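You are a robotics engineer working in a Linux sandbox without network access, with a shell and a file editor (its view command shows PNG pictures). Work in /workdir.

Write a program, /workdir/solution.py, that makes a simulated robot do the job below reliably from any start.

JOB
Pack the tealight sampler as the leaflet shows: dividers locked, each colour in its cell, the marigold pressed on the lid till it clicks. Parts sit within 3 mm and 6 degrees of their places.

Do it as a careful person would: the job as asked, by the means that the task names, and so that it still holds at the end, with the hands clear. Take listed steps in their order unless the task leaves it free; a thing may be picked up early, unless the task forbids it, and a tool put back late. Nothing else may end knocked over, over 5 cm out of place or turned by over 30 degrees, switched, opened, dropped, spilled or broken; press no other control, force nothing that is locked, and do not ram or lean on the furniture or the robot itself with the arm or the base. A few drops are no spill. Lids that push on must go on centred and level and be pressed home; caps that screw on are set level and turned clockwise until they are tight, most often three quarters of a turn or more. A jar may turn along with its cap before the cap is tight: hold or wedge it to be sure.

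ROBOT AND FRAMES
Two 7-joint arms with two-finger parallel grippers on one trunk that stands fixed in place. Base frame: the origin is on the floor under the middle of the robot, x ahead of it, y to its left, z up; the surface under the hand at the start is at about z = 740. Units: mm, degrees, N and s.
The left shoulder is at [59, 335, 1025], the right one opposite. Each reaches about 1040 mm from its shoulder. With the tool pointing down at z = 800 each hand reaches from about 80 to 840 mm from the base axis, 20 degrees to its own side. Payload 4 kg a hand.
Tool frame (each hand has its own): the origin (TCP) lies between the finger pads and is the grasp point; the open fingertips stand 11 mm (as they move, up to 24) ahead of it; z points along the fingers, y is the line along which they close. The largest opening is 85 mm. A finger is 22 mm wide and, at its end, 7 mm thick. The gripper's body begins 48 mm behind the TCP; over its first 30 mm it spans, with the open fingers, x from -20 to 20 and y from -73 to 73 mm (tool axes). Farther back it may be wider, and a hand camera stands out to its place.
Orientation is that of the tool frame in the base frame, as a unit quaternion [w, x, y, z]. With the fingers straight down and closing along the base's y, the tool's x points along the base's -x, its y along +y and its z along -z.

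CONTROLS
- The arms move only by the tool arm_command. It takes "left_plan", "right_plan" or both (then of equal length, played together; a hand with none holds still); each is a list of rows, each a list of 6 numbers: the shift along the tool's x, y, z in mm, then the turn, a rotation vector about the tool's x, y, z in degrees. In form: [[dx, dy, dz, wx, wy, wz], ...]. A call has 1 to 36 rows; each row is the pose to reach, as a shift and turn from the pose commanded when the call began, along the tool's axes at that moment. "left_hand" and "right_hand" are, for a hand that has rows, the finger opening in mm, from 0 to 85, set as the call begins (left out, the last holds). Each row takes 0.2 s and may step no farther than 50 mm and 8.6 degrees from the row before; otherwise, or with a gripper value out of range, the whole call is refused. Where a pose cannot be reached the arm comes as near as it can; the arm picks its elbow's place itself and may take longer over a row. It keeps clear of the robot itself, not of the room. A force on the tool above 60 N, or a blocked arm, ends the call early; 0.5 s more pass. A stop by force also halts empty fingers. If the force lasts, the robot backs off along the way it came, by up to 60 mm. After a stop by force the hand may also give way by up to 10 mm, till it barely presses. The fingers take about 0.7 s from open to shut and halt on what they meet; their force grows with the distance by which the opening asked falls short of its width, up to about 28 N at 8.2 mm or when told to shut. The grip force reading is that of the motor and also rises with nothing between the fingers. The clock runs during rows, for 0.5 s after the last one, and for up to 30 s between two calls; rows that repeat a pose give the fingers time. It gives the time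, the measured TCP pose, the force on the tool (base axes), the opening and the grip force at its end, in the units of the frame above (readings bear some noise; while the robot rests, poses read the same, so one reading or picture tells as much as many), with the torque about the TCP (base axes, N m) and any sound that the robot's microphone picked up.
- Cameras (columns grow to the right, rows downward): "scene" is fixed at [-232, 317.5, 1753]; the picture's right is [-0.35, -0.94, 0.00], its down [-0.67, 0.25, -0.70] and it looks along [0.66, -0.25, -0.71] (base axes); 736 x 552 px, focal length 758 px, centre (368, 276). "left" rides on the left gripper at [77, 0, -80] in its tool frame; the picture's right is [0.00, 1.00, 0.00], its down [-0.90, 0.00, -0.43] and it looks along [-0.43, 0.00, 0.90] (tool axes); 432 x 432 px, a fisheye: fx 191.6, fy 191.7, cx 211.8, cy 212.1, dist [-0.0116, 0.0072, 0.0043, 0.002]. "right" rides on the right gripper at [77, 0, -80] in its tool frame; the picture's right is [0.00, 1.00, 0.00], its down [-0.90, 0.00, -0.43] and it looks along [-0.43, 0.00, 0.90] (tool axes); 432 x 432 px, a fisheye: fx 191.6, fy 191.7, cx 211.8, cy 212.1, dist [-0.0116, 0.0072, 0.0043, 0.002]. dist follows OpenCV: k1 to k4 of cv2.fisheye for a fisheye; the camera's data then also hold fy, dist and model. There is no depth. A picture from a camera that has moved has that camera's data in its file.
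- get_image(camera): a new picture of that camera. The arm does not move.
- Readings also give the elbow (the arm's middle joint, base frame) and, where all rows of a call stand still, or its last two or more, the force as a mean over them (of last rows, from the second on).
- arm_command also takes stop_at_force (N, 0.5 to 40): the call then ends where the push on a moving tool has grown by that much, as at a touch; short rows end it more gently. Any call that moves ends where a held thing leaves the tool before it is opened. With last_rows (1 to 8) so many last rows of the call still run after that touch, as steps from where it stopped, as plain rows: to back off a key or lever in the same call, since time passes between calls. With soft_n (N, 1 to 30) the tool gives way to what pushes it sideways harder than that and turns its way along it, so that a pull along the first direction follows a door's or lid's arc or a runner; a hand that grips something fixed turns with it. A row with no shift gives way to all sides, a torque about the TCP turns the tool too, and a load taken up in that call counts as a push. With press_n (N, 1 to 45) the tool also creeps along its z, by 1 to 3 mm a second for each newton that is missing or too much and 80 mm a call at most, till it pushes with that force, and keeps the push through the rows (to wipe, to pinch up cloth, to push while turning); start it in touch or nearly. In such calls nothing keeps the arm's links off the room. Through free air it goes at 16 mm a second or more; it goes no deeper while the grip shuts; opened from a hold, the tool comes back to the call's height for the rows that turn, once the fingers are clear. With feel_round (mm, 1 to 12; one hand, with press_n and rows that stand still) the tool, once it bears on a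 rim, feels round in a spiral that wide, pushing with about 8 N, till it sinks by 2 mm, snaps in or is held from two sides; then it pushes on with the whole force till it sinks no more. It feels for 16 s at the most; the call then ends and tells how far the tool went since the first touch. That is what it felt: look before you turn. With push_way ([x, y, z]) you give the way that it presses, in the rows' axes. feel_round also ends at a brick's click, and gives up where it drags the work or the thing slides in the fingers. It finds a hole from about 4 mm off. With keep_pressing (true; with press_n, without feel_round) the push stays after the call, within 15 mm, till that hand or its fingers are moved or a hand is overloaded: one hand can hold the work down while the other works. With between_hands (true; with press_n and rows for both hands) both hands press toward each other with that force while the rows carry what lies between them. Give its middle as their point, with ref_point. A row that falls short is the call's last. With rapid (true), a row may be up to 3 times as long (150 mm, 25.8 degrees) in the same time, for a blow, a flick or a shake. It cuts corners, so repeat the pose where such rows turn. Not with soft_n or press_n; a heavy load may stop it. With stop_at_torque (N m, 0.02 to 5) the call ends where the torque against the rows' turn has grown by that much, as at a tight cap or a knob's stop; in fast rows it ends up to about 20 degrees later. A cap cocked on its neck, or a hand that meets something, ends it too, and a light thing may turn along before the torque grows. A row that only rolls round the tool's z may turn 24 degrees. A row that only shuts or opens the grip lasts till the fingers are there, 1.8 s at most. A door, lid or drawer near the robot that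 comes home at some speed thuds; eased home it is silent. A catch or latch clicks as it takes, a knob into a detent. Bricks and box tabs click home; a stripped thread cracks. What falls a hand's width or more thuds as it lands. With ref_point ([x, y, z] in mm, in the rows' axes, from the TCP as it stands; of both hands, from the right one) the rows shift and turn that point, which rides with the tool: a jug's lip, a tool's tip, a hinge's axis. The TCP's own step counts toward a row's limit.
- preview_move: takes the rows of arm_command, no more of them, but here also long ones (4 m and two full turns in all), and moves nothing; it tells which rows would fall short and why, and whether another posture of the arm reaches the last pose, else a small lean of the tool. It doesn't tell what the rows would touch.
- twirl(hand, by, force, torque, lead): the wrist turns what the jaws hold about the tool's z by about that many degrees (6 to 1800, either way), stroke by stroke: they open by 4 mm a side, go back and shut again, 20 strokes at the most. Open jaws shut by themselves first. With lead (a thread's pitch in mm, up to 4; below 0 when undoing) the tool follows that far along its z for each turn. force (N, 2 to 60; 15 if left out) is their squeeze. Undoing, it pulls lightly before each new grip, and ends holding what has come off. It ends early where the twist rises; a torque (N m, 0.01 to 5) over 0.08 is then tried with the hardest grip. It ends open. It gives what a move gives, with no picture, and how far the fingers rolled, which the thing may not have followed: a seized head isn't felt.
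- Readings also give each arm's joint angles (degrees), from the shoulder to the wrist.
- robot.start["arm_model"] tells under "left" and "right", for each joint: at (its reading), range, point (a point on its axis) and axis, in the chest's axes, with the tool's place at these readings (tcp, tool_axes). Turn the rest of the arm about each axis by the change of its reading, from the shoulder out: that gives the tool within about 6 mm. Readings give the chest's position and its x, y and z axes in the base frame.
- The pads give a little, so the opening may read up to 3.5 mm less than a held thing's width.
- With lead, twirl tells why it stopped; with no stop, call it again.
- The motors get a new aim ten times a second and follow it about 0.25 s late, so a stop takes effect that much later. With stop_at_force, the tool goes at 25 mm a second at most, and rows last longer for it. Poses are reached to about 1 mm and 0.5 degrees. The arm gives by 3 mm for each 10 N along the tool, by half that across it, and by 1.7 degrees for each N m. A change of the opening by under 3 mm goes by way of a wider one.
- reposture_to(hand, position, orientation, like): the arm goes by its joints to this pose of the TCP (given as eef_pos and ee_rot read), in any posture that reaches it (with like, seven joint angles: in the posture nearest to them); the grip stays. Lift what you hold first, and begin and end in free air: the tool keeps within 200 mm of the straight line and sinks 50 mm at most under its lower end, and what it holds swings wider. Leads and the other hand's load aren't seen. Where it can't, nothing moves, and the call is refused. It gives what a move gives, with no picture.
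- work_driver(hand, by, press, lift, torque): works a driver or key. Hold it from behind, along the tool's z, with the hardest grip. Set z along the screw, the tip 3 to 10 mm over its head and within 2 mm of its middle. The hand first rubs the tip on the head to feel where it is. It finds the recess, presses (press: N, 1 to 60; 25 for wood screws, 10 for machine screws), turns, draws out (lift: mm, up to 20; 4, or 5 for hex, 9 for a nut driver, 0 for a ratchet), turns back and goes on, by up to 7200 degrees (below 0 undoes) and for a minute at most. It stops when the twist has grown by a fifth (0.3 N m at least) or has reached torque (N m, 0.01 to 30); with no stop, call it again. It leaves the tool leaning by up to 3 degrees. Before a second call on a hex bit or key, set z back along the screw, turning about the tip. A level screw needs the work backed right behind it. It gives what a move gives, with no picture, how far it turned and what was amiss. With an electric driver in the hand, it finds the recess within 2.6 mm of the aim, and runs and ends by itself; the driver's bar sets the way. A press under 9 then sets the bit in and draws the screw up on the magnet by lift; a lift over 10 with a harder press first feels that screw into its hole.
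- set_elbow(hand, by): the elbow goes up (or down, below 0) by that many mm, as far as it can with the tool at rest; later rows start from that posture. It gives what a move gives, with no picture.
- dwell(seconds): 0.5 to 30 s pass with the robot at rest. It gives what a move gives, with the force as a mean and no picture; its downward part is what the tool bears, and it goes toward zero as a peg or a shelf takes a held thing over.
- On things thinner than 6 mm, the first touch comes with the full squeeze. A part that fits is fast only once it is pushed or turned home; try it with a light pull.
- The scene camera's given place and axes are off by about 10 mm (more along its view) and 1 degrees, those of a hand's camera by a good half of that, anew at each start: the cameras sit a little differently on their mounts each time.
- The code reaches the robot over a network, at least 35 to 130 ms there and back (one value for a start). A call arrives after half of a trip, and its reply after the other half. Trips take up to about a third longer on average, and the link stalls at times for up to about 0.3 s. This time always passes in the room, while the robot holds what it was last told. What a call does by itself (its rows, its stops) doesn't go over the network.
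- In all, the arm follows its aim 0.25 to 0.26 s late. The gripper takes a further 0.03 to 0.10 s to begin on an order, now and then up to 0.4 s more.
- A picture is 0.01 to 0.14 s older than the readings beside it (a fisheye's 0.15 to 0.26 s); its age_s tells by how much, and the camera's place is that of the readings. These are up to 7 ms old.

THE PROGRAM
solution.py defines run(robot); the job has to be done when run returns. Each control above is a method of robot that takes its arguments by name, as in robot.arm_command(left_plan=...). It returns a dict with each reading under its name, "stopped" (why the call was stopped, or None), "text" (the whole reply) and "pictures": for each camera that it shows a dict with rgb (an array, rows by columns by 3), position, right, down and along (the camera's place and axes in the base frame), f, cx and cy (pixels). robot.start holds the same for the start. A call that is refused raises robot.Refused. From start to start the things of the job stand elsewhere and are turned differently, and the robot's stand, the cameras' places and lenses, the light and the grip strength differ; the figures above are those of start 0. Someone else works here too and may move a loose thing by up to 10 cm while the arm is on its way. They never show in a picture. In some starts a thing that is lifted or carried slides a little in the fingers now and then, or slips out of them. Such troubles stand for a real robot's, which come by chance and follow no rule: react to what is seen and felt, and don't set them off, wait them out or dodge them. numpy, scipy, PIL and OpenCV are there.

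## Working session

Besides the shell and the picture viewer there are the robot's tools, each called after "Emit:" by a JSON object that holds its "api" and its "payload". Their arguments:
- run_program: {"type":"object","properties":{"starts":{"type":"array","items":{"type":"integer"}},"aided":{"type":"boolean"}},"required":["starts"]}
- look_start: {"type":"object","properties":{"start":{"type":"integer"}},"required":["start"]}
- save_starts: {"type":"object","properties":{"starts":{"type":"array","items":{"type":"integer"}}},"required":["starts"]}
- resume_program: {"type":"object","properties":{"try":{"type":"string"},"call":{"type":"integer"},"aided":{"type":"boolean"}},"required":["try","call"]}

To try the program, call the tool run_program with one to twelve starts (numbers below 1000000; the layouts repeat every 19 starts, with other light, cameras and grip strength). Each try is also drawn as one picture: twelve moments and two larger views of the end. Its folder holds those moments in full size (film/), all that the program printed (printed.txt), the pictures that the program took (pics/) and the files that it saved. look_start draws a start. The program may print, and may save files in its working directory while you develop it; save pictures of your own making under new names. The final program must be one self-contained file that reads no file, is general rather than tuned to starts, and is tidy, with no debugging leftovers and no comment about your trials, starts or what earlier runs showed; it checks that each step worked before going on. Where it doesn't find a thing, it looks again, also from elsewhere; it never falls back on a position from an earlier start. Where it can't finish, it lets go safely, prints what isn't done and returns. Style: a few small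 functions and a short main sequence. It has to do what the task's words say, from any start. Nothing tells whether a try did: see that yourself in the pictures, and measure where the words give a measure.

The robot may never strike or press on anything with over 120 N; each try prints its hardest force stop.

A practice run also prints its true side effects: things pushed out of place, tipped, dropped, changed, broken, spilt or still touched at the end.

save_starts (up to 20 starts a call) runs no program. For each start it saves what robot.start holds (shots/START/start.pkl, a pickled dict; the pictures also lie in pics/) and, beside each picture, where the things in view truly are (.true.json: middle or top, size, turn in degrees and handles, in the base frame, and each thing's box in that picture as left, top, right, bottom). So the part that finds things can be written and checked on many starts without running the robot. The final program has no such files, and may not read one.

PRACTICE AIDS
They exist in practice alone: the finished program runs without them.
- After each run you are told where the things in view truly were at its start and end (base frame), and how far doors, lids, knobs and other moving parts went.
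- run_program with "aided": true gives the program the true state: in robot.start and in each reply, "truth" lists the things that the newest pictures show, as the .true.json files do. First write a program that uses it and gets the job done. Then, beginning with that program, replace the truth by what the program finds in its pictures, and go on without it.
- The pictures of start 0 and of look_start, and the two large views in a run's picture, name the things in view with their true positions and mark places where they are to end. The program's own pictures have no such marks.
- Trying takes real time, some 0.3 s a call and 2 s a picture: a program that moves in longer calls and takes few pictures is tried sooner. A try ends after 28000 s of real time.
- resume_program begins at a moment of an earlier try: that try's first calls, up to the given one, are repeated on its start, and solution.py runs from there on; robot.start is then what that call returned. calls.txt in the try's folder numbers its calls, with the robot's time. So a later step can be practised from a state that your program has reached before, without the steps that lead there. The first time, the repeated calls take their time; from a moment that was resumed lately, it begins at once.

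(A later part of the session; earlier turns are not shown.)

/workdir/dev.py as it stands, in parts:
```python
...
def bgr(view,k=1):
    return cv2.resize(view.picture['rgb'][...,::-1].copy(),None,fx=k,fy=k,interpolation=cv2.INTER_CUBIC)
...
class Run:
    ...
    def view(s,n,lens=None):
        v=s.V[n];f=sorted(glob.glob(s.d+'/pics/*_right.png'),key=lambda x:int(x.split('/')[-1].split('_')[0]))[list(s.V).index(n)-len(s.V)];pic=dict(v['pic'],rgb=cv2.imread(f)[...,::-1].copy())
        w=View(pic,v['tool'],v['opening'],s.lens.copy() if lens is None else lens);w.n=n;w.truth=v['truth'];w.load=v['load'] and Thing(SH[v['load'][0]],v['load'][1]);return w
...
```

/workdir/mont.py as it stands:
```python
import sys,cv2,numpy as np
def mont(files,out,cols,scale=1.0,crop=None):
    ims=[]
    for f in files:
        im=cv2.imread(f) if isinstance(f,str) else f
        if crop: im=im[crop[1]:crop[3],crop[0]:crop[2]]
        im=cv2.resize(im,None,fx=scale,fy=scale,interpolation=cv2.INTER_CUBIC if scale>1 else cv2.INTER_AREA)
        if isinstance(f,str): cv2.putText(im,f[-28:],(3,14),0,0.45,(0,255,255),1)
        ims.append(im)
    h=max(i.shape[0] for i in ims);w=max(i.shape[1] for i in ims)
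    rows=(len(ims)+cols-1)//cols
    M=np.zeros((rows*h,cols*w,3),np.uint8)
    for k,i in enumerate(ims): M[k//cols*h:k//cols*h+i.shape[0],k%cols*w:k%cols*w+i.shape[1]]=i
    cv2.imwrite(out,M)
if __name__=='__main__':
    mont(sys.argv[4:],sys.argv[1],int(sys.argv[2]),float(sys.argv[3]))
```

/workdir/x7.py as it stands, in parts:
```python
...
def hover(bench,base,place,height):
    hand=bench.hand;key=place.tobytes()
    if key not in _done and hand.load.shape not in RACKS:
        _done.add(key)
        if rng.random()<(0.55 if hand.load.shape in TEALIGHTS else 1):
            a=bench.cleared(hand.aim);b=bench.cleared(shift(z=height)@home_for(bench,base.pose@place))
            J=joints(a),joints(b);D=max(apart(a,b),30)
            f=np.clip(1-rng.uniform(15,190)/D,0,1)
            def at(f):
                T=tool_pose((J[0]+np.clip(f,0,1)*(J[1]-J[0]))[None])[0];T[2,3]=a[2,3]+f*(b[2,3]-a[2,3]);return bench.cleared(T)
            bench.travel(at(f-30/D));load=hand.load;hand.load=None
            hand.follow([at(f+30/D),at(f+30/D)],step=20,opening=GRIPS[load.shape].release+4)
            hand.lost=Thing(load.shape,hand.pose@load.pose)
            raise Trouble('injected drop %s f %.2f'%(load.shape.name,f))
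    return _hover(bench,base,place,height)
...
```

Emit:
{"api": "run_program", "payload": {"starts": [39,40,42,51,52,53,56,57], "aided": true}}

```text
start 39: the program ran to its end; ended at 1180 s after 664 calls; force stops 0; side effects: none; picture: runs/029_start39/film.png
truly, at the start (base frame, mm): sampler tray middle [484.0, -515.0, 758.0], turned 78.0 degrees; long divider middle [284.0, -450.0, 760.0], turned -90.0 degrees; long divider middle [324.0, -450.0, 760.0], turned -90.0 degrees; short divider middle [319.0, -623.0, 760.0], turned 0.0 degrees; short divider middle [319.0, -665.0, 760.0], turned 0.0 degrees; short divider middle [319.0, -707.0, 760.0], turned 0.0 degrees; rose tealight middle [221.0, -421.0, 754.0], turned -142.0 degrees; lavender tealight middle [518.0, -287.0, 756.0], turned -94.0 degrees; mint tealight middle [585.0, -182.0, 755.0], turned -119.0 degrees; rose tealight middle [223.0, -85.0, 755.0], turned 26.0 degrees; lavender tealight middle [346.0, -77.0, 756.0], turned 60.0 degrees; mint tealight middle [585.0, -107.0, 755.0], turned -120.0 degrees; mint tealight middle [299.0, -162.0, 756.0], turned 147.0 degrees; lavender tealight middle [465.0, -64.0, 756.0], turned -21.0 degrees; rose tealight middle [379.0, -306.0, 756.0], turned 1.0 degrees; mint tealight middle [244.0, -579.0, 756.0], turned 154.0 degrees
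truly, at the end (base frame, mm): sampler tray middle [449.0, -452.0, 758.0], turned 78.0 degrees; long divider middle [471.0, -456.0, 759.0], turned -102.0 degrees; long divider middle [427.0, -447.0, 759.0], turned -103.0 degrees; short divider middle [449.0, -452.0, 759.0], turned -12.0 degrees; short divider middle [439.0, -495.0, 759.0], turned -12.0 degrees; short divider middle [459.0, -408.0, 759.0], turned -12.0 degrees; rose tealight middle [390.0, -508.0, 759.0], turned -145.0 degrees; lavender tealight middle [400.0, -466.0, 759.0], turned -101.0 degrees; mint tealight middle [444.0, -474.0, 759.0], turned -107.0 degrees; rose tealight middle [507.0, -396.0, 759.0], turned 11.0 degrees; lavender tealight middle [498.0, -441.0, 759.0], turned 55.0 degrees; mint tealight middle [487.0, -484.0, 759.0], turned -130.0 degrees; mint tealight middle [454.0, -430.0, 759.0], turned 134.0 degrees; lavender tealight middle [464.0, -387.0, 759.0], turned -25.0 degrees; rose tealight middle [420.0, -377.0, 759.0], turned -1.0 degrees; mint tealight middle [410.0, -421.0, 759.0], turned 148.0 degrees

start 40: the program ran to its end; ended at 1565 s after 815 calls; force stops 0; side effects: none; picture: runs/029_start40/film.png
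truly, at the start (base frame, mm): sampler tray middle [454.0, -450.0, 758.0], turned -90.0 degrees; long divider middle [284.0, -450.0, 760.0], turned -90.0 degrees; long divider middle [324.0, -450.0, 760.0], turned -90.0 degrees; short divider middle [319.0, -623.0, 760.0], turned 0.0 degrees; short divider middle [319.0, -665.0, 760.0], turned 0.0 degrees; short divider middle [319.0, -707.0, 760.0], turned 0.0 degrees; rose tealight middle [577.0, -196.0, 756.0], turned 118.0 degrees; lavender tealight middle [488.0, -261.0, 756.0], turned 69.0 degrees; mint tealight middle [441.0, -166.0, 756.0], turned 102.0 degrees; rose tealight middle [217.0, -344.0, 753.0], turned -141.0 degrees; lavender tealight middle [518.0, -87.0, 756.0], turned -70.0 degrees; mint tealight middle [293.0, -94.0, 756.0], turned 86.0 degrees; mint tealight middle [225.0, -142.0, 756.0], turned -23.0 degrees; lavender tealight middle [325.0, -296.0, 756.0], turned 97.0 degrees; rose tealight middle [326.0, -233.0, 756.0], turned 24.0 degrees; mint tealight middle [232.0, -416.0, 756.0], turned 123.0 degrees
truly, at the end (base frame, mm): sampler tray middle [455.0, -455.0, 758.0], turned -90.0 degrees; long divider middle [478.0, -456.0, 759.0], turned -90.0 degrees; long divider middle [433.0, -455.0, 759.0], turned -90.0 degrees; short divider middle [455.0, -455.0, 759.0], turned -1.0 degrees; short divider middle [455.0, -500.0, 759.0], turned -1.0 degrees; short divider middle [455.0, -410.0, 759.0], turned -1.0 degrees; rose tealight middle [501.0, -525.0, 759.0], turned 128.0 degrees; lavender tealight middle [457.0, -523.0, 759.0], turned 68.0 degrees; mint tealight middle [455.0, -477.0, 759.0], turned 105.0 degrees; rose tealight middle [411.0, -522.0, 759.0], turned -148.0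 degrees; lavender tealight middle [547.0, -357.0, 767.0], turned -73.0 degrees; mint tealight middle [456.0, -435.0, 759.0], turned 26.0 degrees; mint tealight middle [501.0, -477.0, 759.0], turned -27.0 degrees; lavender tealight middle [410.0, -476.0, 759.0], turned 92.0 degrees; rose tealight middle [411.0, -387.0, 759.0], turned 19.0 degrees; mint tealight middle [412.0, -434.0, 759.0], turned 130.0 degrees

start 42: the program ran to its end; ended at 1631 s after 810 calls; force stops 0; side effects: none; picture: runs/029_start42/film.png
truly, at the start (base frame, mm): sampler tray middle [550.0, -429.0, 758.0], turned -94.0 degrees; long divider middle [384.0, -400.0, 760.0], turned -90.0 degrees; long divider middle [424.0, -400.0, 760.0], turned -90.0 degrees; short divider middle [419.0, -573.0, 760.0], turned 0.0 degrees; short divider middle [419.0, -615.0, 760.0], turned 0.0 degrees; short divider middle [419.0, -657.0, 760.0], turned 0.0 degrees; rose tealight middle [603.0, -236.0, 756.0], turned -56.0 degrees; lavender tealight middle [686.0, -108.0, 754.0], turned 30.0 degrees; mint tealight middle [447.0, -13.0, 756.0], turned 115.0 degrees; rose tealight middle [324.0, -133.0, 755.0], turned -179.0 degrees; lavender tealight middle [506.0, -93.0, 756.0], turned 105.0 degrees; mint tealight middle [324.0, -202.0, 755.0], turned 46.0 degrees; mint tealight middle [621.0, -154.0, 756.0], turned -161.0 degrees; lavender tealight middle [515.0, 0.0, 754.0], turned -67.0 degrees; rose tealight middle [349.0, -16.0, 756.0], turned 114.0 degrees; mint tealight middle [323.0, -347.0, 755.0], turned 4.0 degrees
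truly, at the end (base frame, mm): sampler tray middle [549.0, -430.0, 758.0], turned -95.0 degrees; long divider middle [572.0, -432.0, 759.0], turned -95.0 degrees; long divider middle [527.0, -429.0, 759.0], turned -95.0 degrees; short divider middle [549.0, -430.0, 759.0], turned -4.0 degrees; short divider middle [545.0, -475.0, 759.0], turned -4.0 degrees; short divider middle [553.0, -385.0, 759.0], turned -3.0 degrees; rose tealight middle [500.0, -494.0, 759.0], turned -61.0 degrees; lavender tealight middle [687.0, -108.0, 754.0], turned 30.0 degrees; mint tealight middle [592.0, -456.0, 759.0], turned 118.0 degrees; rose tealight middle [594.0, -408.0, 759.0], turned -179.0 degrees; lavender tealight middle [506.0, -93.0, 756.0], turned 105.0 degrees; mint tealight middle [550.0, -407.0, 759.0], turned 40.0 degrees; mint tealight middle [549.0, -454.0, 759.0], turned -160.0 degrees; lavender tealight middle [515.0, 1.0, 753.0], turned -67.0 degrees; rose tealight middle [590.0, -501.0, 759.0], turned 108.0 degrees; mint tealight middle [507.0, -405.0, 759.0], turned -4.0 degrees

start 51: the program ran to its end; ended at 2075 s after 1091 calls; force stops 0; side effects: none; picture: runs/029_start51/film.png
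truly, at the start (base frame, mm): sampler tray middle [479.0, -499.0, 758.0], turned 4.0 degrees; long divider middle [280.0, -450.0, 760.0], turned -90.0 degrees; long divider middle [320.0, -450.0, 760.0], turned -90.0 degrees; short divider middle [314.0, -623.0, 760.0], turned 0.0 degrees; short divider middle [314.0, -665.0, 760.0], turned 0.0 degrees; short divider middle [313.0, -707.0, 760.0], turned 0.0 degrees; rose tealight middle [379.0, -100.0, 756.0], turned -169.0 degrees; lavender tealight middle [513.0, -379.0, 756.0], turned 168.0 degrees; mint tealight middle [446.0, -63.0, 756.0], turned 90.0 degrees; rose tealight middle [428.0, -168.0, 756.0], turned 171.0 degrees; lavender tealight middle [506.0, -219.0, 756.0], turned -147.0 degrees; mint tealight middle [223.0, -148.0, 755.0], turned -148.0 degrees; mint tealight middle [529.0, -71.0, 756.0], turned -17.0 degrees; lavender tealight middle [380.0, -339.0, 756.0], turned 68.0 degrees; rose tealight middle [271.0, -84.0, 756.0], turned 27.0 degrees; mint tealight middle [304.0, -578.0, 756.0], turned 163.0 degrees
truly, at the end (base frame, mm): sampler tray middle [482.0, -498.0, 758.0], turned 4.0 degrees; long divider middle [484.0, -520.0, 759.0], turned 4.0 degrees; long divider middle [480.0, -476.0, 759.0], turned 4.0 degrees; short divider middle [482.0, -498.0, 759.0], turned -86.0 degrees; short divider middle [437.0, -501.0, 759.0], turned -86.0 degrees; short divider middle [527.0, -495.0, 759.0], turned -86.0 degrees; rose tealight middle [419.0, -547.0, 759.0], turned -162.0 degrees; lavender tealight middle [479.0, -408.0, 767.0], turned -176.0 degrees; mint tealight middle [505.0, -496.0, 759.0], turned 85.0 degrees; rose tealight middle [549.0, -447.0, 759.0], turned 52.0 degrees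; lavender tealight middle [506.0, -219.0, 756.0], turned -147.0 degrees; mint tealight middle [459.0, -466.0, 769.0], turned -146.0 degrees; mint tealight middle [503.0, -451.0, 759.0], turned -10.0 degrees; lavender tealight middle [380.0, -339.0, 756.0], turned 68.0 degrees; rose tealight middle [554.0, -537.0, 759.0], turned 59.0 degrees; mint tealight middle [458.0, -502.0, 759.0], turned 173.0 degrees

start 52: the program ran to its end; ended at 1333 s after 734 calls; force stops 0; side effects: none; picture: runs/029_start52/film.png
truly, at the start (base frame, mm): sampler tray middle [466.0, -478.0, 758.0], turned 66.0 degrees; long divider middle [284.0, -450.0, 760.0], turned -90.0 degrees; long divider middle [324.0, -450.0, 760.0], turned -90.0 degrees; short divider middle [319.0, -623.0, 760.0], turned 0.0 degrees; short divider middle [319.0, -665.0, 760.0], turned 0.0 degrees; short divider middle [319.0, -707.0, 760.0], turned 0.0 degrees; rose tealight middle [530.0, -220.0, 756.0], turned -79.0 degrees; lavender tealight middle [591.0, -120.0, 753.0], turned 11.0 degrees; mint tealight middle [590.0, -192.0, 753.0], turned -81.0 degrees; rose tealight middle [529.0, -165.0, 756.0], turned 178.0 degrees; lavender tealight middle [354.0, -191.0, 756.0], turned 142.0 degrees; mint tealight middle [430.0, -238.0, 756.0], turned -75.0 degrees; mint tealight middle [287.0, -83.0, 756.0], turned -177.0 degrees; lavender tealight middle [224.0, -533.0, 755.0], turned -18.0 degrees; rose tealight middle [230.0, -294.0, 756.0], turned -128.0 degrees; mint tealight middle [462.0, -94.0, 756.0], turned -43.0 degrees
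truly, at the end (base frame, mm): sampler tray middle [458.0, -418.0, 758.0], turned 69.0 degrees; long divider middle [479.0, -427.0, 759.0], turned -111.0 degrees; long divider middle [437.0, -411.0, 759.0], turned -111.0 degrees; short divider middle [458.0, -419.0, 759.0], turned -20.0 degrees; short divider middle [442.0, -461.0, 759.0], turned -20.0 degrees; rose tealight middle [439.0, -337.0, 759.0], turned -71.0 degrees; lavender tealight middle [482.0, -354.0, 759.0], turned 12.0 degrees; mint tealight middle [450.0, -440.0, 759.0], turned -27.0 degrees; rose tealight middle [522.0, -372.0, 759.0], turned -172.0 degrees; lavender tealight middle [436.0, -483.0, 759.0], turned 148.0 degrees; mint tealight middle [423.0, -381.0, 759.0], turned -74.0 degrees; mint tealight middle [493.0, -453.0, 759.0], turned -180.0 degrees; lavender tealight middle [407.0, -426.0, 759.0], turned -13.0 degrees; rose tealight middle [395.0, -465.0, 759.0], turned -122.0 degrees; mint tealight middle [466.0, -396.0, 759.0], turned -59.0 degrees; lavender tealight middle [509.0, -412.0, 759.0], turned 79.0 degrees

start 53: the program ran to its end; ended at 1029 s after 553 calls; force stops 0; side effects: none; picture: runs/029_start53/film.png
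truly, at the start (base frame, mm): sampler tray middle [509.0, -433.0, 758.0], turned 7.0 degrees; long divider middle [334.0, -450.0, 760.0], turned -90.0 degrees; long divider middle [374.0, -450.0, 760.0], turned -90.0 degrees; short divider middle [369.0, -623.0, 760.0], turned 0.0 degrees; short divider middle [369.0, -665.0, 760.0], turned 0.0 degrees; short divider middle [369.0, -707.0, 760.0], turned 0.0 degrees; rose tealight middle [638.0, -174.0, 754.0], turned 75.0 degrees; lavender tealight middle [322.0, -53.0, 754.0], turned 77.0 degrees; mint tealight middle [551.0, -143.0, 756.0], turned 67.0 degrees; rose tealight middle [477.0, -54.0, 755.0], turned 167.0 degrees; lavender tealight middle [409.0, -150.0, 756.0], turned -119.0 degrees; mint tealight middle [570.0, -69.0, 756.0], turned 101.0 degrees; mint tealight middle [343.0, -220.0, 756.0], turned -153.0 degrees; lavender tealight middle [388.0, -89.0, 756.0], turned -166.0 degrees; rose tealight middle [272.0, -144.0, 754.0], turned -169.0 degrees; mint tealight middle [295.0, -283.0, 756.0], turned -2.0 degrees
truly, at the end (base frame, mm): sampler tray middle [509.0, -432.0, 758.0], turned 7.0 degrees; long divider middle [513.0, -454.0, 759.0], turned 7.0 degrees; long divider middle [506.0, -409.0, 759.0], turned -173.0 degrees; short divider middle [509.0, -432.0, 759.0], turned -82.0 degrees; short divider middle [465.0, -437.0, 759.0], turned -83.0 degrees; short divider middle [554.0, -426.0, 759.0], turned -81.0 degrees; rose tealight middle [569.0, -378.0, 759.0], turned 84.0 degrees; lavender tealight middle [538.0, -473.0, 759.0], turned 68.0 degrees; mint tealight middle [525.0, -385.0, 759.0], turned 68.0 degrees; rose tealight middle [582.0, -466.0, 759.0], turned 138.0 degrees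; lavender tealight middle [443.0, -440.0, 759.0], turned -112.0 degrees; mint tealight middle [492.0, -479.0, 759.0], turned 91.0 degrees; mint tealight middle [533.0, -429.0, 759.0], turned -164.0 degrees; lavender tealight middle [576.0, -422.0, 759.0], turned -168.0 degrees; rose tealight middle [449.0, -485.0, 759.0], turned -175.0 degrees; mint tealight middle [487.0, -435.0, 759.0], turned 11.0 degrees

start 56: the program ran to its end; ended at 1191 s after 632 calls; force stops 0; side effects: none; picture: runs/029_start56/film.png
truly, at the start (base frame, mm): sampler tray middle [490.0, -477.0, 758.0], turned 97.0 degrees; long divider middle [334.0, -450.0, 760.0], turned -90.0 degrees; long divider middle [374.0, -450.0, 760.0], turned -90.0 degrees; short divider middle [369.0, -623.0, 760.0], turned 0.0 degrees; short divider middle [369.0, -665.0, 760.0], turned 0.0 degrees; short divider middle [369.0, -707.0, 760.0], turned 0.0 degrees; rose tealight middle [583.0, -253.0, 756.0], turned 72.0 degrees; lavender tealight middle [626.0, -85.0, 756.0], turned -91.0 degrees; mint tealight middle [580.0, -152.0, 756.0], turned 94.0 degrees; rose tealight middle [480.0, -312.0, 756.0], turned 79.0 degrees; lavender tealight middle [644.0, -157.0, 753.0], turned 125.0 degrees; mint tealight middle [271.0, -284.0, 754.0], turned 67.0 degrees; mint tealight middle [494.0, -241.0, 756.0], turned -100.0 degrees; lavender tealight middle [275.0, -155.0, 756.0], turned 140.0 degrees; rose tealight middle [346.0, -172.0, 756.0], turned 125.0 degrees; mint tealight middle [513.0, -182.0, 756.0], turned -178.0 degrees
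truly, at the end (base frame, mm): sampler tray middle [495.0, -477.0, 758.0], turned 97.0 degrees; long divider middle [518.0, -474.0, 759.0], turned -83.0 degrees; long divider middle [473.0, -480.0, 759.0], turned -83.0 degrees; short divider middle [495.0, -477.0, 759.0], turned 7.0 degrees; short divider middle [501.0, -522.0, 759.0], turned 7.0 degrees; short divider middle [490.0, -432.0, 759.0], turned 7.0 degrees; rose tealight middle [445.0, -415.0, 759.0], turned 75.0 degrees; lavender tealight middle [539.0, -449.0, 759.0], turned -98.0 degrees; mint tealight middle [544.0, -494.0, 759.0], turned 91.0 degrees; rose tealight middle [459.0, -550.0, 759.0], turned 78.0 degrees; lavender tealight middle [503.0, -546.0, 759.0], turned 118.0 degrees; mint tealight middle [501.0, -502.0, 759.0], turned 63.0 degrees; mint tealight middle [450.0, -462.0, 759.0], turned -104.0 degrees; lavender tealight middle [485.0, -408.0, 759.0], turned 139.0 degrees; rose tealight middle [533.0, -398.0, 770.0], turned -173.0 degrees; mint tealight middle [494.0, -455.0, 759.0], turned 178.0 degrees

start 57: the program ran to its end; ended at 298 s after 142 calls; force stops 0; side effects: none; picture: runs/029_start57/film.png
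truly, at the start (base frame, mm): sampler tray middle [710.0, -68.0, 758.0], turned -45.0 degrees; long divider middle [590.0, -188.0, 760.0], turned -45.0 degrees; long divider middle [618.0, -160.0, 760.0], turned -45.0 degrees; short divider middle [737.0, -286.0, 760.0], turned 45.0 degrees; short divider middle [767.0, -315.0, 760.0], turned 45.0 degrees; short divider middle [796.0, -345.0, 760.0], turned 45.0 degrees; rose tealight middle [410.0, -4.0, 756.0], turned -66.0 degrees; lavender tealight middle [535.0, -48.0, 756.0], turned -146.0 degrees; mint tealight middle [467.0, 140.0, 756.0], turned 38.0 degrees; rose tealight middle [563.0, 48.0, 756.0], turned 8.0 degrees; lavender tealight middle [315.0, -2.0, 754.0], turned -95.0 degrees; mint tealight middle [411.0, -102.0, 754.0], turned -122.0 degrees; mint tealight middle [551.0, 156.0, 756.0], turned -67.0 degrees; lavender tealight middle [608.0, 224.0, 754.0], turned 94.0 degrees; rose tealight middle [528.0, 278.0, 756.0], turned 44.0 degrees; mint tealight middle [659.0, 113.0, 756.0], turned 149.0 degrees
truly, at the end (base frame, mm): sampler tray middle [803.0, -79.0, 758.0], turned -44.0 degrees; long divider middle [590.0, -188.0, 760.0], turned -45.0 degrees; long divider middle [618.0, -160.0, 760.0], turned -45.0 degrees; short divider middle [737.0, -286.0, 760.0], turned 45.0 degrees; short divider middle [767.0, -315.0, 760.0], turned 45.0 degrees; short divider middle [796.0, -345.0, 760.0], turned 45.0 degrees; rose tealight middle [410.0, -4.0, 756.0], turned -66.0 degrees; lavender tealight middle [535.0, -48.0, 756.0], turned -146.0 degrees; mint tealight middle [467.0, 140.0, 756.0], turned 38.0 degrees; rose tealight middle [563.0, 48.0, 756.0], turned 8.0 degrees; lavender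 tealight middle [315.0, -2.0, 754.0], turned -95.0 degrees; mint tealight middle [411.0, -102.0, 754.0], turned -122.0 degrees; mint tealight middle [551.0, 156.0, 756.0], turned -67.0 degrees; lavender tealight middle [608.0, 224.0, 754.0], turned 94.0 degrees; rose tealight middle [528.0, 278.0, 756.0], turned 44.0 degrees; mint tealight middle [659.0, 113.0, 756.0], turned 149.0 degrees
```

```bash
cd /workdir; for d in runs/029*; do echo == $d; grep -aE "CRASH|Done|TROUBLE|SKIP|HEARD" $d/log.txt | sed 's/ \[.*//; s/TROUBLE//; s/ tealight//; s/injected drop/DROP/' | awk '{$2="";print}' | uniq -c -f1 | awk '{c=$1;$1="";printf "%s%s;",$0,(c>1?" x"c:"")}' | cut -c1-1300; echo; done; grep -av "fit <gen" runs/029_start57/log.txt | cut -c1-170 | head -40
```

```text
== runs/029_start39
 24 the views of the tray do not agree; 156 DROP rose f 0.71; 197 DROP rose f 0.00; 239 DROP rose f 0.43; 284 DROP rose f 0.79; 344 DROP lavender f 0.42; 387 DROP lavender f 0.62; 428 DROP lavender f 0.53; 503 DROP mint f 0.72; 543 DROP mint f 0.81; 586 DROP lid f 0.91; 632 DROP marigold f 0.62; 638 no marigold is in sight x5; 662 press_marigold;

== runs/029_start40
 134 the short divider does not sit in its slot x2; 271 DROP rose f 0.65 x2; 388 DROP lavender f 0.81; 462 DROP lavender f 0.86; 483 the lavender is not where it was x5; 573 fill_cell; 573 SKIP cell 10; 585 DROP mint f 0.67; 648 DROP mint f 0.95; 674 the mint left the fingers; 705 the mint does not go into its cell; 732 the cells are not filled as the leaflet shows x6; 813 close_lid;

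== runs/029_start42
 138 DROP rose f 0.52; 179 DROP rose f 0.89; 208 no rose is in sight x6; 279 fill_cell; 279 SKIP cell 11; 291 DROP lavender f 0.65; 309 the lavender is not where it was x3; 364 the fingers met something on their way to the lavender; 382 the lavender is not where it was; 382 fill_cell; 382 SKIP cell 1; 389 the lavender is not where it was x6; 480 fill_cell; 480 SKIP cell 4; 487 the lavender is not where it was x6; 577 fill_cell; 577 SKIP cell 7; 579 a cell does not hold its lavender x6; 647 fill_cell; 647 SKIP cell 10; 659 DROP mint f 0.46; 737 the cells are not filled as the leaflet shows x6; 808 close_lid;

== runs/029_start51
 87 the short divider left the fingers; 158 DROP rose f 0.76; 201 DROP rose f 0.85; 231 a cell does not hold its rose; 258 the rose does not go into its cell x4; 279 fill_cell; 279 SKIP cell 3; 295 DROP rose f 0.33; 338 DROP rose f 0.83; 383 DROP lavender f 0.71; 402 the lavender is not where it was x5; 484 fill_cell; 484 SKIP cell 1; 493 the fingers met something on their way to the lavender; 513 the lavender is not where it was x5; 596 fill_cell; 596 SKIP cell 4; 603 the lavender is not where it was x6; 705 fill_cell; 705 SKIP cell 7; 711 the lavender is not where it was x6; 815 fill_cell; 815 SKIP cell 10; 828 DROP mint f 0.85; 869 DROP mint f 0.65; 910 DROP mint f 0.97; 928 the mint is not where it was; 950 the fingers met something on their way to the mint; 969 the mint is not where it was x3; 1010 fill_cell; 1010 SKIP cell 9; 1012 the cells are not filled as the leaflet shows x6; 1089 close_lid;

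== runs/029_start52
 27 the views of the tray do not agree; 152 DROP rose f 0.38; 198 DROP rose f 0.16; 241 DROP rose f 0.70; 285 DROP lavender f 0.17; 329 DROP lavender f 0.82; 350 the fingers met something on their way to the lavender; 369 the lavender is not where it was x2; 415 the fingers met something on their way to the lavender; 476 DROP lavender f 0.50; 533 DROP mint f 0.39; 574 DROP mint f 0.86; 635 DROP lid f 0.75; 656 the lid left the fingers; 702 DROP marigold f 0.87; 708 no marigold is in sight x5; 732 press_marigold;

== runs/029_start53
 143 DROP rose f 0.48; 184 DROP rose f 0.57; 259 DROP lavender f 0.66; 318 DROP lavender f 0.76; 375 DROP mint f 0.24; 416 DROP mint f 0.49; 458 DROP mint f 0.66; 501 DROP lid f 0.89; 511 the lid was not found x5; 551 close_lid;

== runs/029_start56
 144 DROP rose f 0.64; 188 DROP rose f 0.76; 213 the rose left the fingers; 254 DROP lavender f 0.11; 322 DROP lavender f 0.89; 382 DROP mint f 0.18; 426 DROP mint f 0.62; 471 DROP mint f 0.36; 529 the lid left the fingers; 553 the lid does not go on x2; 600 the cells are not filled as the leaflet shows x3; 630 close_lid;

== runs/029_start57
 23 the views of the tray do not agree x6; 140 survey;

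   1    5   search mat 0.22(668,-91)
   1    5   fit find_mat mat q0.79 [661 -97 748 135   0] d [ 0.9  8.7 -0.2]  
   2   13 STEP survey
  10   27   search leaflet's foot 0.22(830,171)
  10   27   search ribbon 0.19(1016,-255)
  10   27   search tray 0.26(717,-61)
  12   36   search tray 0.22(722,-66)
  23   58   fit calibrate tray q0.01 [710 -69 769 135   0] d [ 6.5 10.5  0.2  0.4] vs true [-92.5  10.2   0.5] yaw -0.6 tilt 0 [1.64, 6.0, 13.54, 0.14, 0.2, -0.6, 0.91]
  23   58 TROUBLE the views of the tray do not agree [25 69  4 16 16 98 80]
  23   58 PRINT Trouble: the views of the tray do not agree
  33   75   search leaflet's foot 0.21(830,171)
  33   75   search ribbon 0.19(1016,-255)
  33   75   search tray 0.23(813,-72)
  35   84   search tray 0.19(811,-83)
  46  106   fit calibrate tray q0.32 [804 -85 768 134   0] d [ 3.7  6.3 -0.7 -0.8] vs true [ 1.2 -5.9 -0.3] yaw -1.8 tilt 0 [-8.41, 5.72, 3.15, 0.52, 2.19, 1.85, 3.13]
  46  106 TROUBLE the views of the tray do not agree [17 69 12 17 -2 95 86]
  46  106 PRINT Trouble: the views of the tray do not agree
  56  122   search leaflet's foot 0.22(830,171)
  56  122   search ribbon 0.19(1016,-255)
  56  122   search tray 0.22(813,-72)
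  58  131   search tray 0.21(811,-83)
  69  152   fit calibrate tray q0.45 [803 -81 767 135   0] d [ 7.2  3.9 -1.5  0.4] vs true [ 0.4 -1.7 -1.1] yaw -0.6 tilt 0 [-1.71, 3.66, 10.55, -0.4, 0.59, 0.4, 1.88]
  69  152 TROUBLE the views of the tray do not agree [16 69  7 18  3 95 85]
  69  152 PRINT Trouble: the views of the tray do not agree
  79  169   search leaflet's foot 0.21(830,171)
  79  169   search ribbon 0.19(1016,-255)
  79  169   search tray 0.22(813,-72)
  81  177   search tray 0.20(811,-83)
  92  198   fit calibrate tray q0.37 [804 -85 768 134   0] d [ 3.6  6.3 -0.3 -1.2] vs true [ 1.2 -6.   0. ] yaw -2.2 tilt 0 [-8.01, 4.77, 5.09, 0.25, 2.07, 2.15, 2.42]
  92  198 TROUBLE the views of the tray do not agree [16 70  1 15  9 96 84]
  92  198 PRINT Trouble: the views of the tray do not agree
 102  215   search leaflet's foot 0.21(830,171)
 102  215   search ribbon 0.19(1016,-255)
 102  215   search tray 0.22(813,-72)
 104  223   search tray 0.19(811,-83)
 116  247   fit calibrate tray q0.50 [804 -80 768 136   0] d [ 7.2  3.5 -1.2  0.7] vs true [ 0.7 -1.4 -0.8] yaw -0.3 tilt 0 [-1.8, 3.25, 10.37, -0.54, 0.65, 0.2, 1.83]
 116  247 TROUBLE the views of the tray do not agree [16 70  0 16 10 96 84]
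 116  247 PRINT Trouble: the views of the tray do not agree
 127  265   search leaflet's foot 0.21(830,171)
 127  265   search ribbon 0.19(1016,-255)
```

```bash
cd /workdir; cat > show.py <<'E'
from dev import *
ims=[]
for a in sys.argv[3:]:
    run,ns=a.split(':');R=Run(run.replace('_','_start'))
    for n in ns.split(','):
        n=min(k for k in R.V if k>=int(n));im=bgr(R.view(n));cv2.putText(im,f'{run[-2:]}:{n}',(3,14),0,.5,(0,255,255),1);ims.append(im)
mont(ims,'m.png',int(sys.argv[1]),float(sys.argv[2]))
E
python3 show.py 4 0.9 029_57:35,37,41,46 029_39:636 029_52:706 029_53:505,507 029_56:530,548,555,600;  grep -a -A14 "injected drop marigold" runs/029_start39/log.txt | cut -c1-170 | head -12; grep -a -A4 "injected drop lid" runs/029_start53/log.txt | cut -c1-170;  sed -n '/STEP close_lid/,/cells are not/p' runs/029_start56/log.txt | grep -av "search\|PRINT" | cut -c1-150
```

```text
 632 1143 TROUBLE injected drop marigold f 0.62 [-40  43  -6  87   6  50  10]
 632 1143 PRINT Trouble: injected drop marigold f 0.62
 638 1151 PICK marigold
 638 1151 TROUBLE no marigold is in sight [-29  28  -6 117   5  36  -5]
 638 1151 PRINT Trouble: no marigold is in sight
 644 1158 PICK marigold
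 644 1158 TROUBLE no marigold is in sight [-29  28  -5 116   4  36  -4]
 644 1158 PRINT Trouble: no marigold is in sight
 650 1165 PICK marigold
 650 1165 TROUBLE no marigold is in sight [-30  28  -7 116   5  36  -4]
 650 1165 PRINT Trouble: no marigold is in sight
 656 1172 PICK marigold
 501  942 TROUBLE injected drop lid f 0.89 [-24  36 -16 100  13  46   8]
 501  942 PRINT Trouble: injected drop lid f 0.89
 511  960   search ribbon 0.09(519,-453)
 511  960 TROUBLE the lid was not found [-56  39  11  63 -21  73  70]
 511  960 PRINT Trouble: the lid was not found
 521  976   search ribbon 0.09(519,-453)
 519  955 STEP close_lid
 519  955 PICK lid
 519  955   plan lean 0 skew 0 span 610 effort 0.2
 521  960   fit <genexpr> lid q0.91 [ 534 -705  763   90    0] d [ 0.4 -0.7 -0.2 -0.3 -0.1 -0.1]  
 521  960   fit <genexpr> lid q0.91 [ 534 -705  763   90    0] d [12.2 -0.7 -0.2 -0.3 -0.3 -0.1]  
 521  960   fit <genexpr> lid q0.92 [ 534 -705  763   90    0] d [-11.5  -0.7  -0.2  -0.2   0.   -0.1]  
 521  960   plan lean 0 skew 0 span 608 effort 0.0
 524  965   fit <genexpr> lid q0.89 [ 534 -705  763   90    0] d [-0.3 -0.1  0.5  0.1 -0.4  0. ]  
 524  965   fit <genexpr> lid q0.89 [ 534 -705  763   90    0] d [11.7 -0.1  0.5  0.1 -0.4  0. ]  
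 524  965   fit <genexpr> lid q0.89 [ 534 -705  763   90    0] d [-12.3  -0.1   0.5   0.1  -0.4   0. ]  
 524  965   plan lean -0 skew 0 span 610 effort 0.0
 526  970   touch 3 left -2.1  err [-0.2  2.5  2.1  0.1  0.3  0.1] gap 44.3 q [ 16  70 -16  57 -41]
 529  975    STOP stopped in row 10 (right hand): the held thing left the tool; the commanded pose is now the measured one
 529  975 TROUBLE the lid left the fingers [-15  40  16  92 -13  50 -49]
 540  994 PICK lid
 540  994   plan lean 0 skew 0 span 525 effort 4.8
 543 1007   fit <genexpr> lid q0.90 [ 523 -550  779   94    8] d [ 2.4  0.6 15.7  5.5 -5.7  1.2]  
 543 1007   fit <genexpr> lid q0.52 [ 523 -556  765   94    6] d [ 8.8  0.5  1.7 -3.2 -5.1  0.9]  
 543 1007   fit <genexpr> lid q0.90 [ 523 -550  779   94    8] d [-9.5  0.6 15.7  5.5 -5.5  1.2]  
 543 1007   plan lean -6 skew 0 span 563 effort 0.0
 545 1010   fit <genexpr> lid q0.88 [ 523 -550  779   94    8] d [ 0.1  0.1  0.6  0.2 -0.1 -0.1]  
 545 1010   fit <genexpr> lid q0.89 [ 523 -550  779   94    8] d [12.   0.1  0.6  0.2 -0.1 -0.1]  
 545 1010   fit <genexpr> lid q0.89 [ 523 -550  779   94    8] d [-11.9   0.1   0.6   0.3  -0.1  -0.1]  
 545 1010   plan lean -6 skew 0 span 565 effort 0.0
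 547 1015   touch 3 left 0.6  err [-0.3 -0.5 -0.6  0.1  0.2  0.2] gap 43.9 q [ 13  81 -13  60 -50]
 551 1020   fit <genexpr> lid q0.89 [ 497 -476  793   97    0] d [-6.7 -0.2  0.3 -0.   0.1  0. ]  
 551 1020   fit <genexpr> lid q0.89 [ 497 -476  793   97    0] d [ 0.3 -0.2  0.3 -0.   0.1  0. ]  
 551 1020   fit <genexpr> lid q0.89 [ 497 -477  793   97    0] d [ 7.3 -0.2  0.4 -0.  -0.   0. ]  
 553 1027   sway 2.5 left 18.9 err [  0.1  -1.3 -18.9  -0.   -0.4  -0.6] gap 15.9
 553 1027 TROUBLE the lid does not go on [-10  37  13 102 -12  43 -53]
 556 1034   touch 3 left 0.8 stopped err [-0.7 -0.9 -0.8  0.   0.2  0.2] gap 15.9 q [ 13 108 -13  36 -79]
 570 1061   fit measure_tray tray q1.00 [ 496 -477  769   97    0] d [ 0.3 -0.3  0. ] vs true [ 0.7 -0.3  0.6] yaw -0.2 tilt 0 
 570 1061 PICK lid
 570 1061   plan lean -5 skew 0 span 445 effort 0.2
 573 1069   fit <genexpr> lid q0.91 [ 490 -249  763  100    0] d [ 1.5  0.3 -0.2  0.  -0.2  0.9]  
 573 1069   fit <genexpr> lid q0.91 [ 490 -249  763  100    0] d [13.4  0.3 -0.3  0.1 -0.3  0.9]  
 573 1069   fit <genexpr> lid q0.91 [ 490 -249  763  100    0] d [-10.3   0.3  -0.2   0.1  -0.    0.9]  
 573 1069   plan lean -5 skew 0 span 444 effort 0.0
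 576 1075   fit <genexpr> lid q0.90 [ 490 -249  763  100    0] d [-0.   0.1  0.6 -0.  -0.1 -0. ]  
 576 1075   fit <genexpr> lid q0.90 [ 490 -249  763  100    0] d [11.9  0.1  0.6 -0.  -0.1 -0. ]  
 576 1075   fit <genexpr> lid q0.89 [ 490 -249  763  100    0] d [-12.    0.    0.6   0.   -0.   -0. ]  
 576 1075   plan lean -5 skew 0 span 444 effort 0.0
 578 1080   touch 3 left -0.8  err [ 0.4 -1.   0.8 -0.1 -0.2 -0.3] gap 43.9 q [ 18 107 -27  39 -63]
 582 1086   fit <genexpr> lid q0.85 [ 497 -478  792   97    1] d [-6.9 -0.2 -0.3 -0.   0.6 -0.3]  
 582 1086   fit <genexpr> lid q0.85 [ 497 -478  792   97    1] d [ 0.1 -0.2  0.2 -0.   0.6 -0.3]  
 582 1086   fit <genexpr> lid q0.85 [ 497 -478  792   97    1] d [ 7.  -0.2  0.8 -0.1  0.7 -0.3]  
 584 1093   sway 2.5 left 18.4 err [ -1.3   0.6 -18.4   0.3  -0.3   0.4] gap 16.3
 584 1093 TROUBLE the lid does not go on [ -9  39  20 100 -24  49 -41]
 588 1102   touch 3 left 0.6 stopped err [ 1.1 -0.  -0.7  0.   0.1 -0.2] gap 16.3 q [  5 108 -15  36 -73]
 600 1127   fit measure_tray tray q1.00 [ 496 -477  769   97    0] d [ 0.2 -0.1  0. ] vs true [ 0.8 -0.1  0.6] yaw -0.2 tilt 0 
 600 1127 TROUBLE the cells are not filled as the leaflet shows [  2  24  28 113 -16  46  16]
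```

View /workdir/m.png

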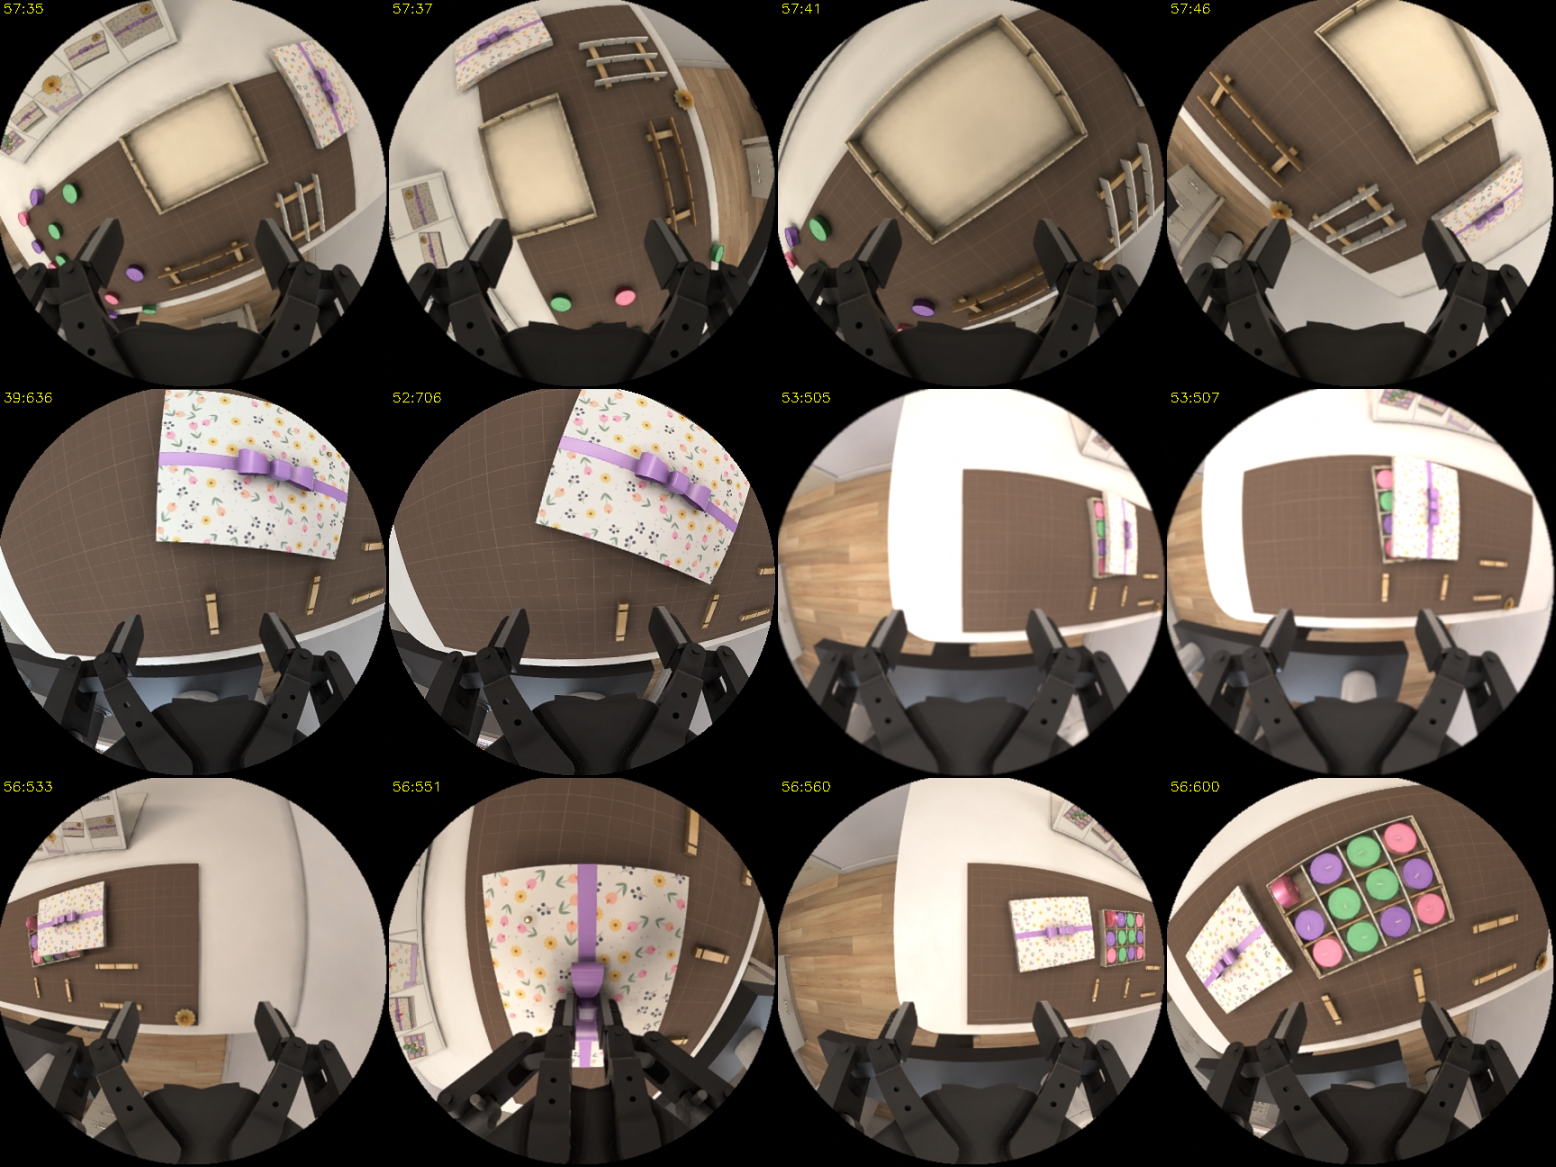

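```bash
cd /workdir; python3 show.py 4 0.9 029_40:481,483,700 029_42:191,307,309 029_51:213,231,400,402,926 029_52:348; grep -a -B9 "TROUBLE the short divider does not sit" runs/029_start40/log.txt | cut -c1-170 | head -30; grep -a -B12 "TROUBLE a cell does not hold its rose" runs/029_start51/log.txt | grep -av search| cut -c1-170 | head -14
```

```text
 120  266   fit measure_tray tray q1.00 [ 453 -454  769   91    0] d [-0.3  0.2  0. ] vs true [-0.9 -0.3  0.8] yaw 0.5 tilt 0 
 122  272   touch 4 left 6.0 stopped err [ 1.1 -0.2 -6.  -0.1 -0.3  0.2] gap 0.3 q [ -2 114   3  32   9]
 123  276   sway 5 left 4.8 err [-0.3 -2.  -4.8  0.1  0.2  0.1] gap 0.3
 126  279   fit measure_tray tray q1.00 [ 453 -455  769   91    0] d [-0.3 -0.2  0. ] vs true [-0.7  0.5  0.8] yaw 0.6 tilt 0 
 128  285   touch 4 left 6.1 stopped err [ 1.5 -0.  -6.1 -0.2 -0.2 -0. ] gap 0.1 q [ -2 114   3  32   9]
 129  288   sway 5 left 5.2 err [ 1.8 -1.5 -5.2 -0.1 -0.   0.1] gap 0.1
 131  291   fit measure_tray tray q1.00 [ 453 -455  769   91    0] d [-0.1 -0.2 -0. ] vs true [-0.5  0.3  0.8] yaw 0.5 tilt 0 
 133  296   touch 4 left 5.9 stopped err [ 1.5  0.2 -5.9 -0.3 -0.3  0.1] gap 0.0 q [ -2 114   3  32   9]
 134  300   sway 5 left 5.4 err [ 1.8  0.6 -5.4  0.  -0.1 -0. ] gap 0.0
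 134  300 TROUBLE the short divider does not sit in its slot [-13  34  -2 114   3  32  10]
--
 189  422   fit measure_tray tray q1.00 [ 454 -457  769   90    0] d [ 0.  -0.2 -0. ] vs true [-0.6  0.2  0.8] yaw -0.1 tilt 0 
 191  428   touch 4 left 7.2 stopped err [-0.1  0.7 -7.2  0.2 -0.  -0.1] gap 0.2 q [  9 114 -10  33  21]
 192  431   sway 5 left 6.8 err [ 0.1 -0.2 -6.8 -0.1  0.1 -0.2] gap 0.2
 194  434   fit measure_tray tray q1.00 [ 454 -457  769   90    0] d [ 0.1  0.1 -0. ] vs true [-0.7  0.2  0.8] yaw -0.1 tilt 0 
 196  439   touch 4 left 7.3 stopped err [-0.2  0.9 -7.3 -0.2  0.  -0. ] gap 0.2 q [  9 114  -9  33  20]
 197  443   sway 5 left 6.6 err [ 0.1  0.2 -6.6 -0.2  0.3  0.2] gap 0.2
 199  445   fit measure_tray tray q1.00 [ 455 -457  769   90    0] d [ 0.1 -0.3  0.1] vs true [-0.4  0.3  0.8] yaw -0.1 tilt 0 
 201  450   touch 4 left 7.3 stopped err [ 2.7  0.5 -7.3 -0.  -0.2 -0.1] gap 0.3 q [  9 113  -9  33  20]
 202  454   sway 5 left 6.4 err [ 3.1 -0.  -6.4  0.5 -0.1 -0.2] gap 0.3
 202  454 TROUBLE the short divider does not sit in its slot [ -6  34   8 113  -9  33  21]
 215  471 PICK rose tealight
 215  471   plan lean 0 skew 0 span 507 effort 0.0
 217  477   fit pick rose  q1.00 [ 564 -358  763    0    0] d [1.6 1.3] vs true [-0.8  0.6 -0.5] yaw 0.0 tilt 180 
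 217  477   plan lean 0 skew 0 span 509 effort 0.0
 219  480   fit measure_disc rose  q0.85 [ 564 -358  763    0    0] d [-0.2  0.1] vs true [-1.   0.7 -0.5] yaw 0.0 tilt 180 
 219  480   plan lean 0 skew 0 span 509 effort 0.0
 221  483   touch 3 left -0.6  err [ 0.1 -0.4  0.6 -0.1 -0.2  0.2] gap 50.1 q [ 7 94 -8 42  0]
 225  488   fit still_there tray q0.99 [ 482 -498  769    4    0] d [ 0.3 -0.4  0.2] vs true [0.8 1.  0.4] yaw 0.1 tilt 0 
 227  491   touch 3 left 0.5  err [-0.2  0.6 -0.5  0.2 -0.1 -0.2] gap 37.4 q [ 7 94 -7 43 14]
 231  496   fit measure_tray tray q0.99 [ 481 -498  769    4    0] d [-0.2 -0.1  0. ] vs true [0.3 1.3 0.4] yaw -0.1 tilt 0 
 231  496 TROUBLE a cell does not hold its rose tealight [-12  22  13 114  -7  44   7]
```

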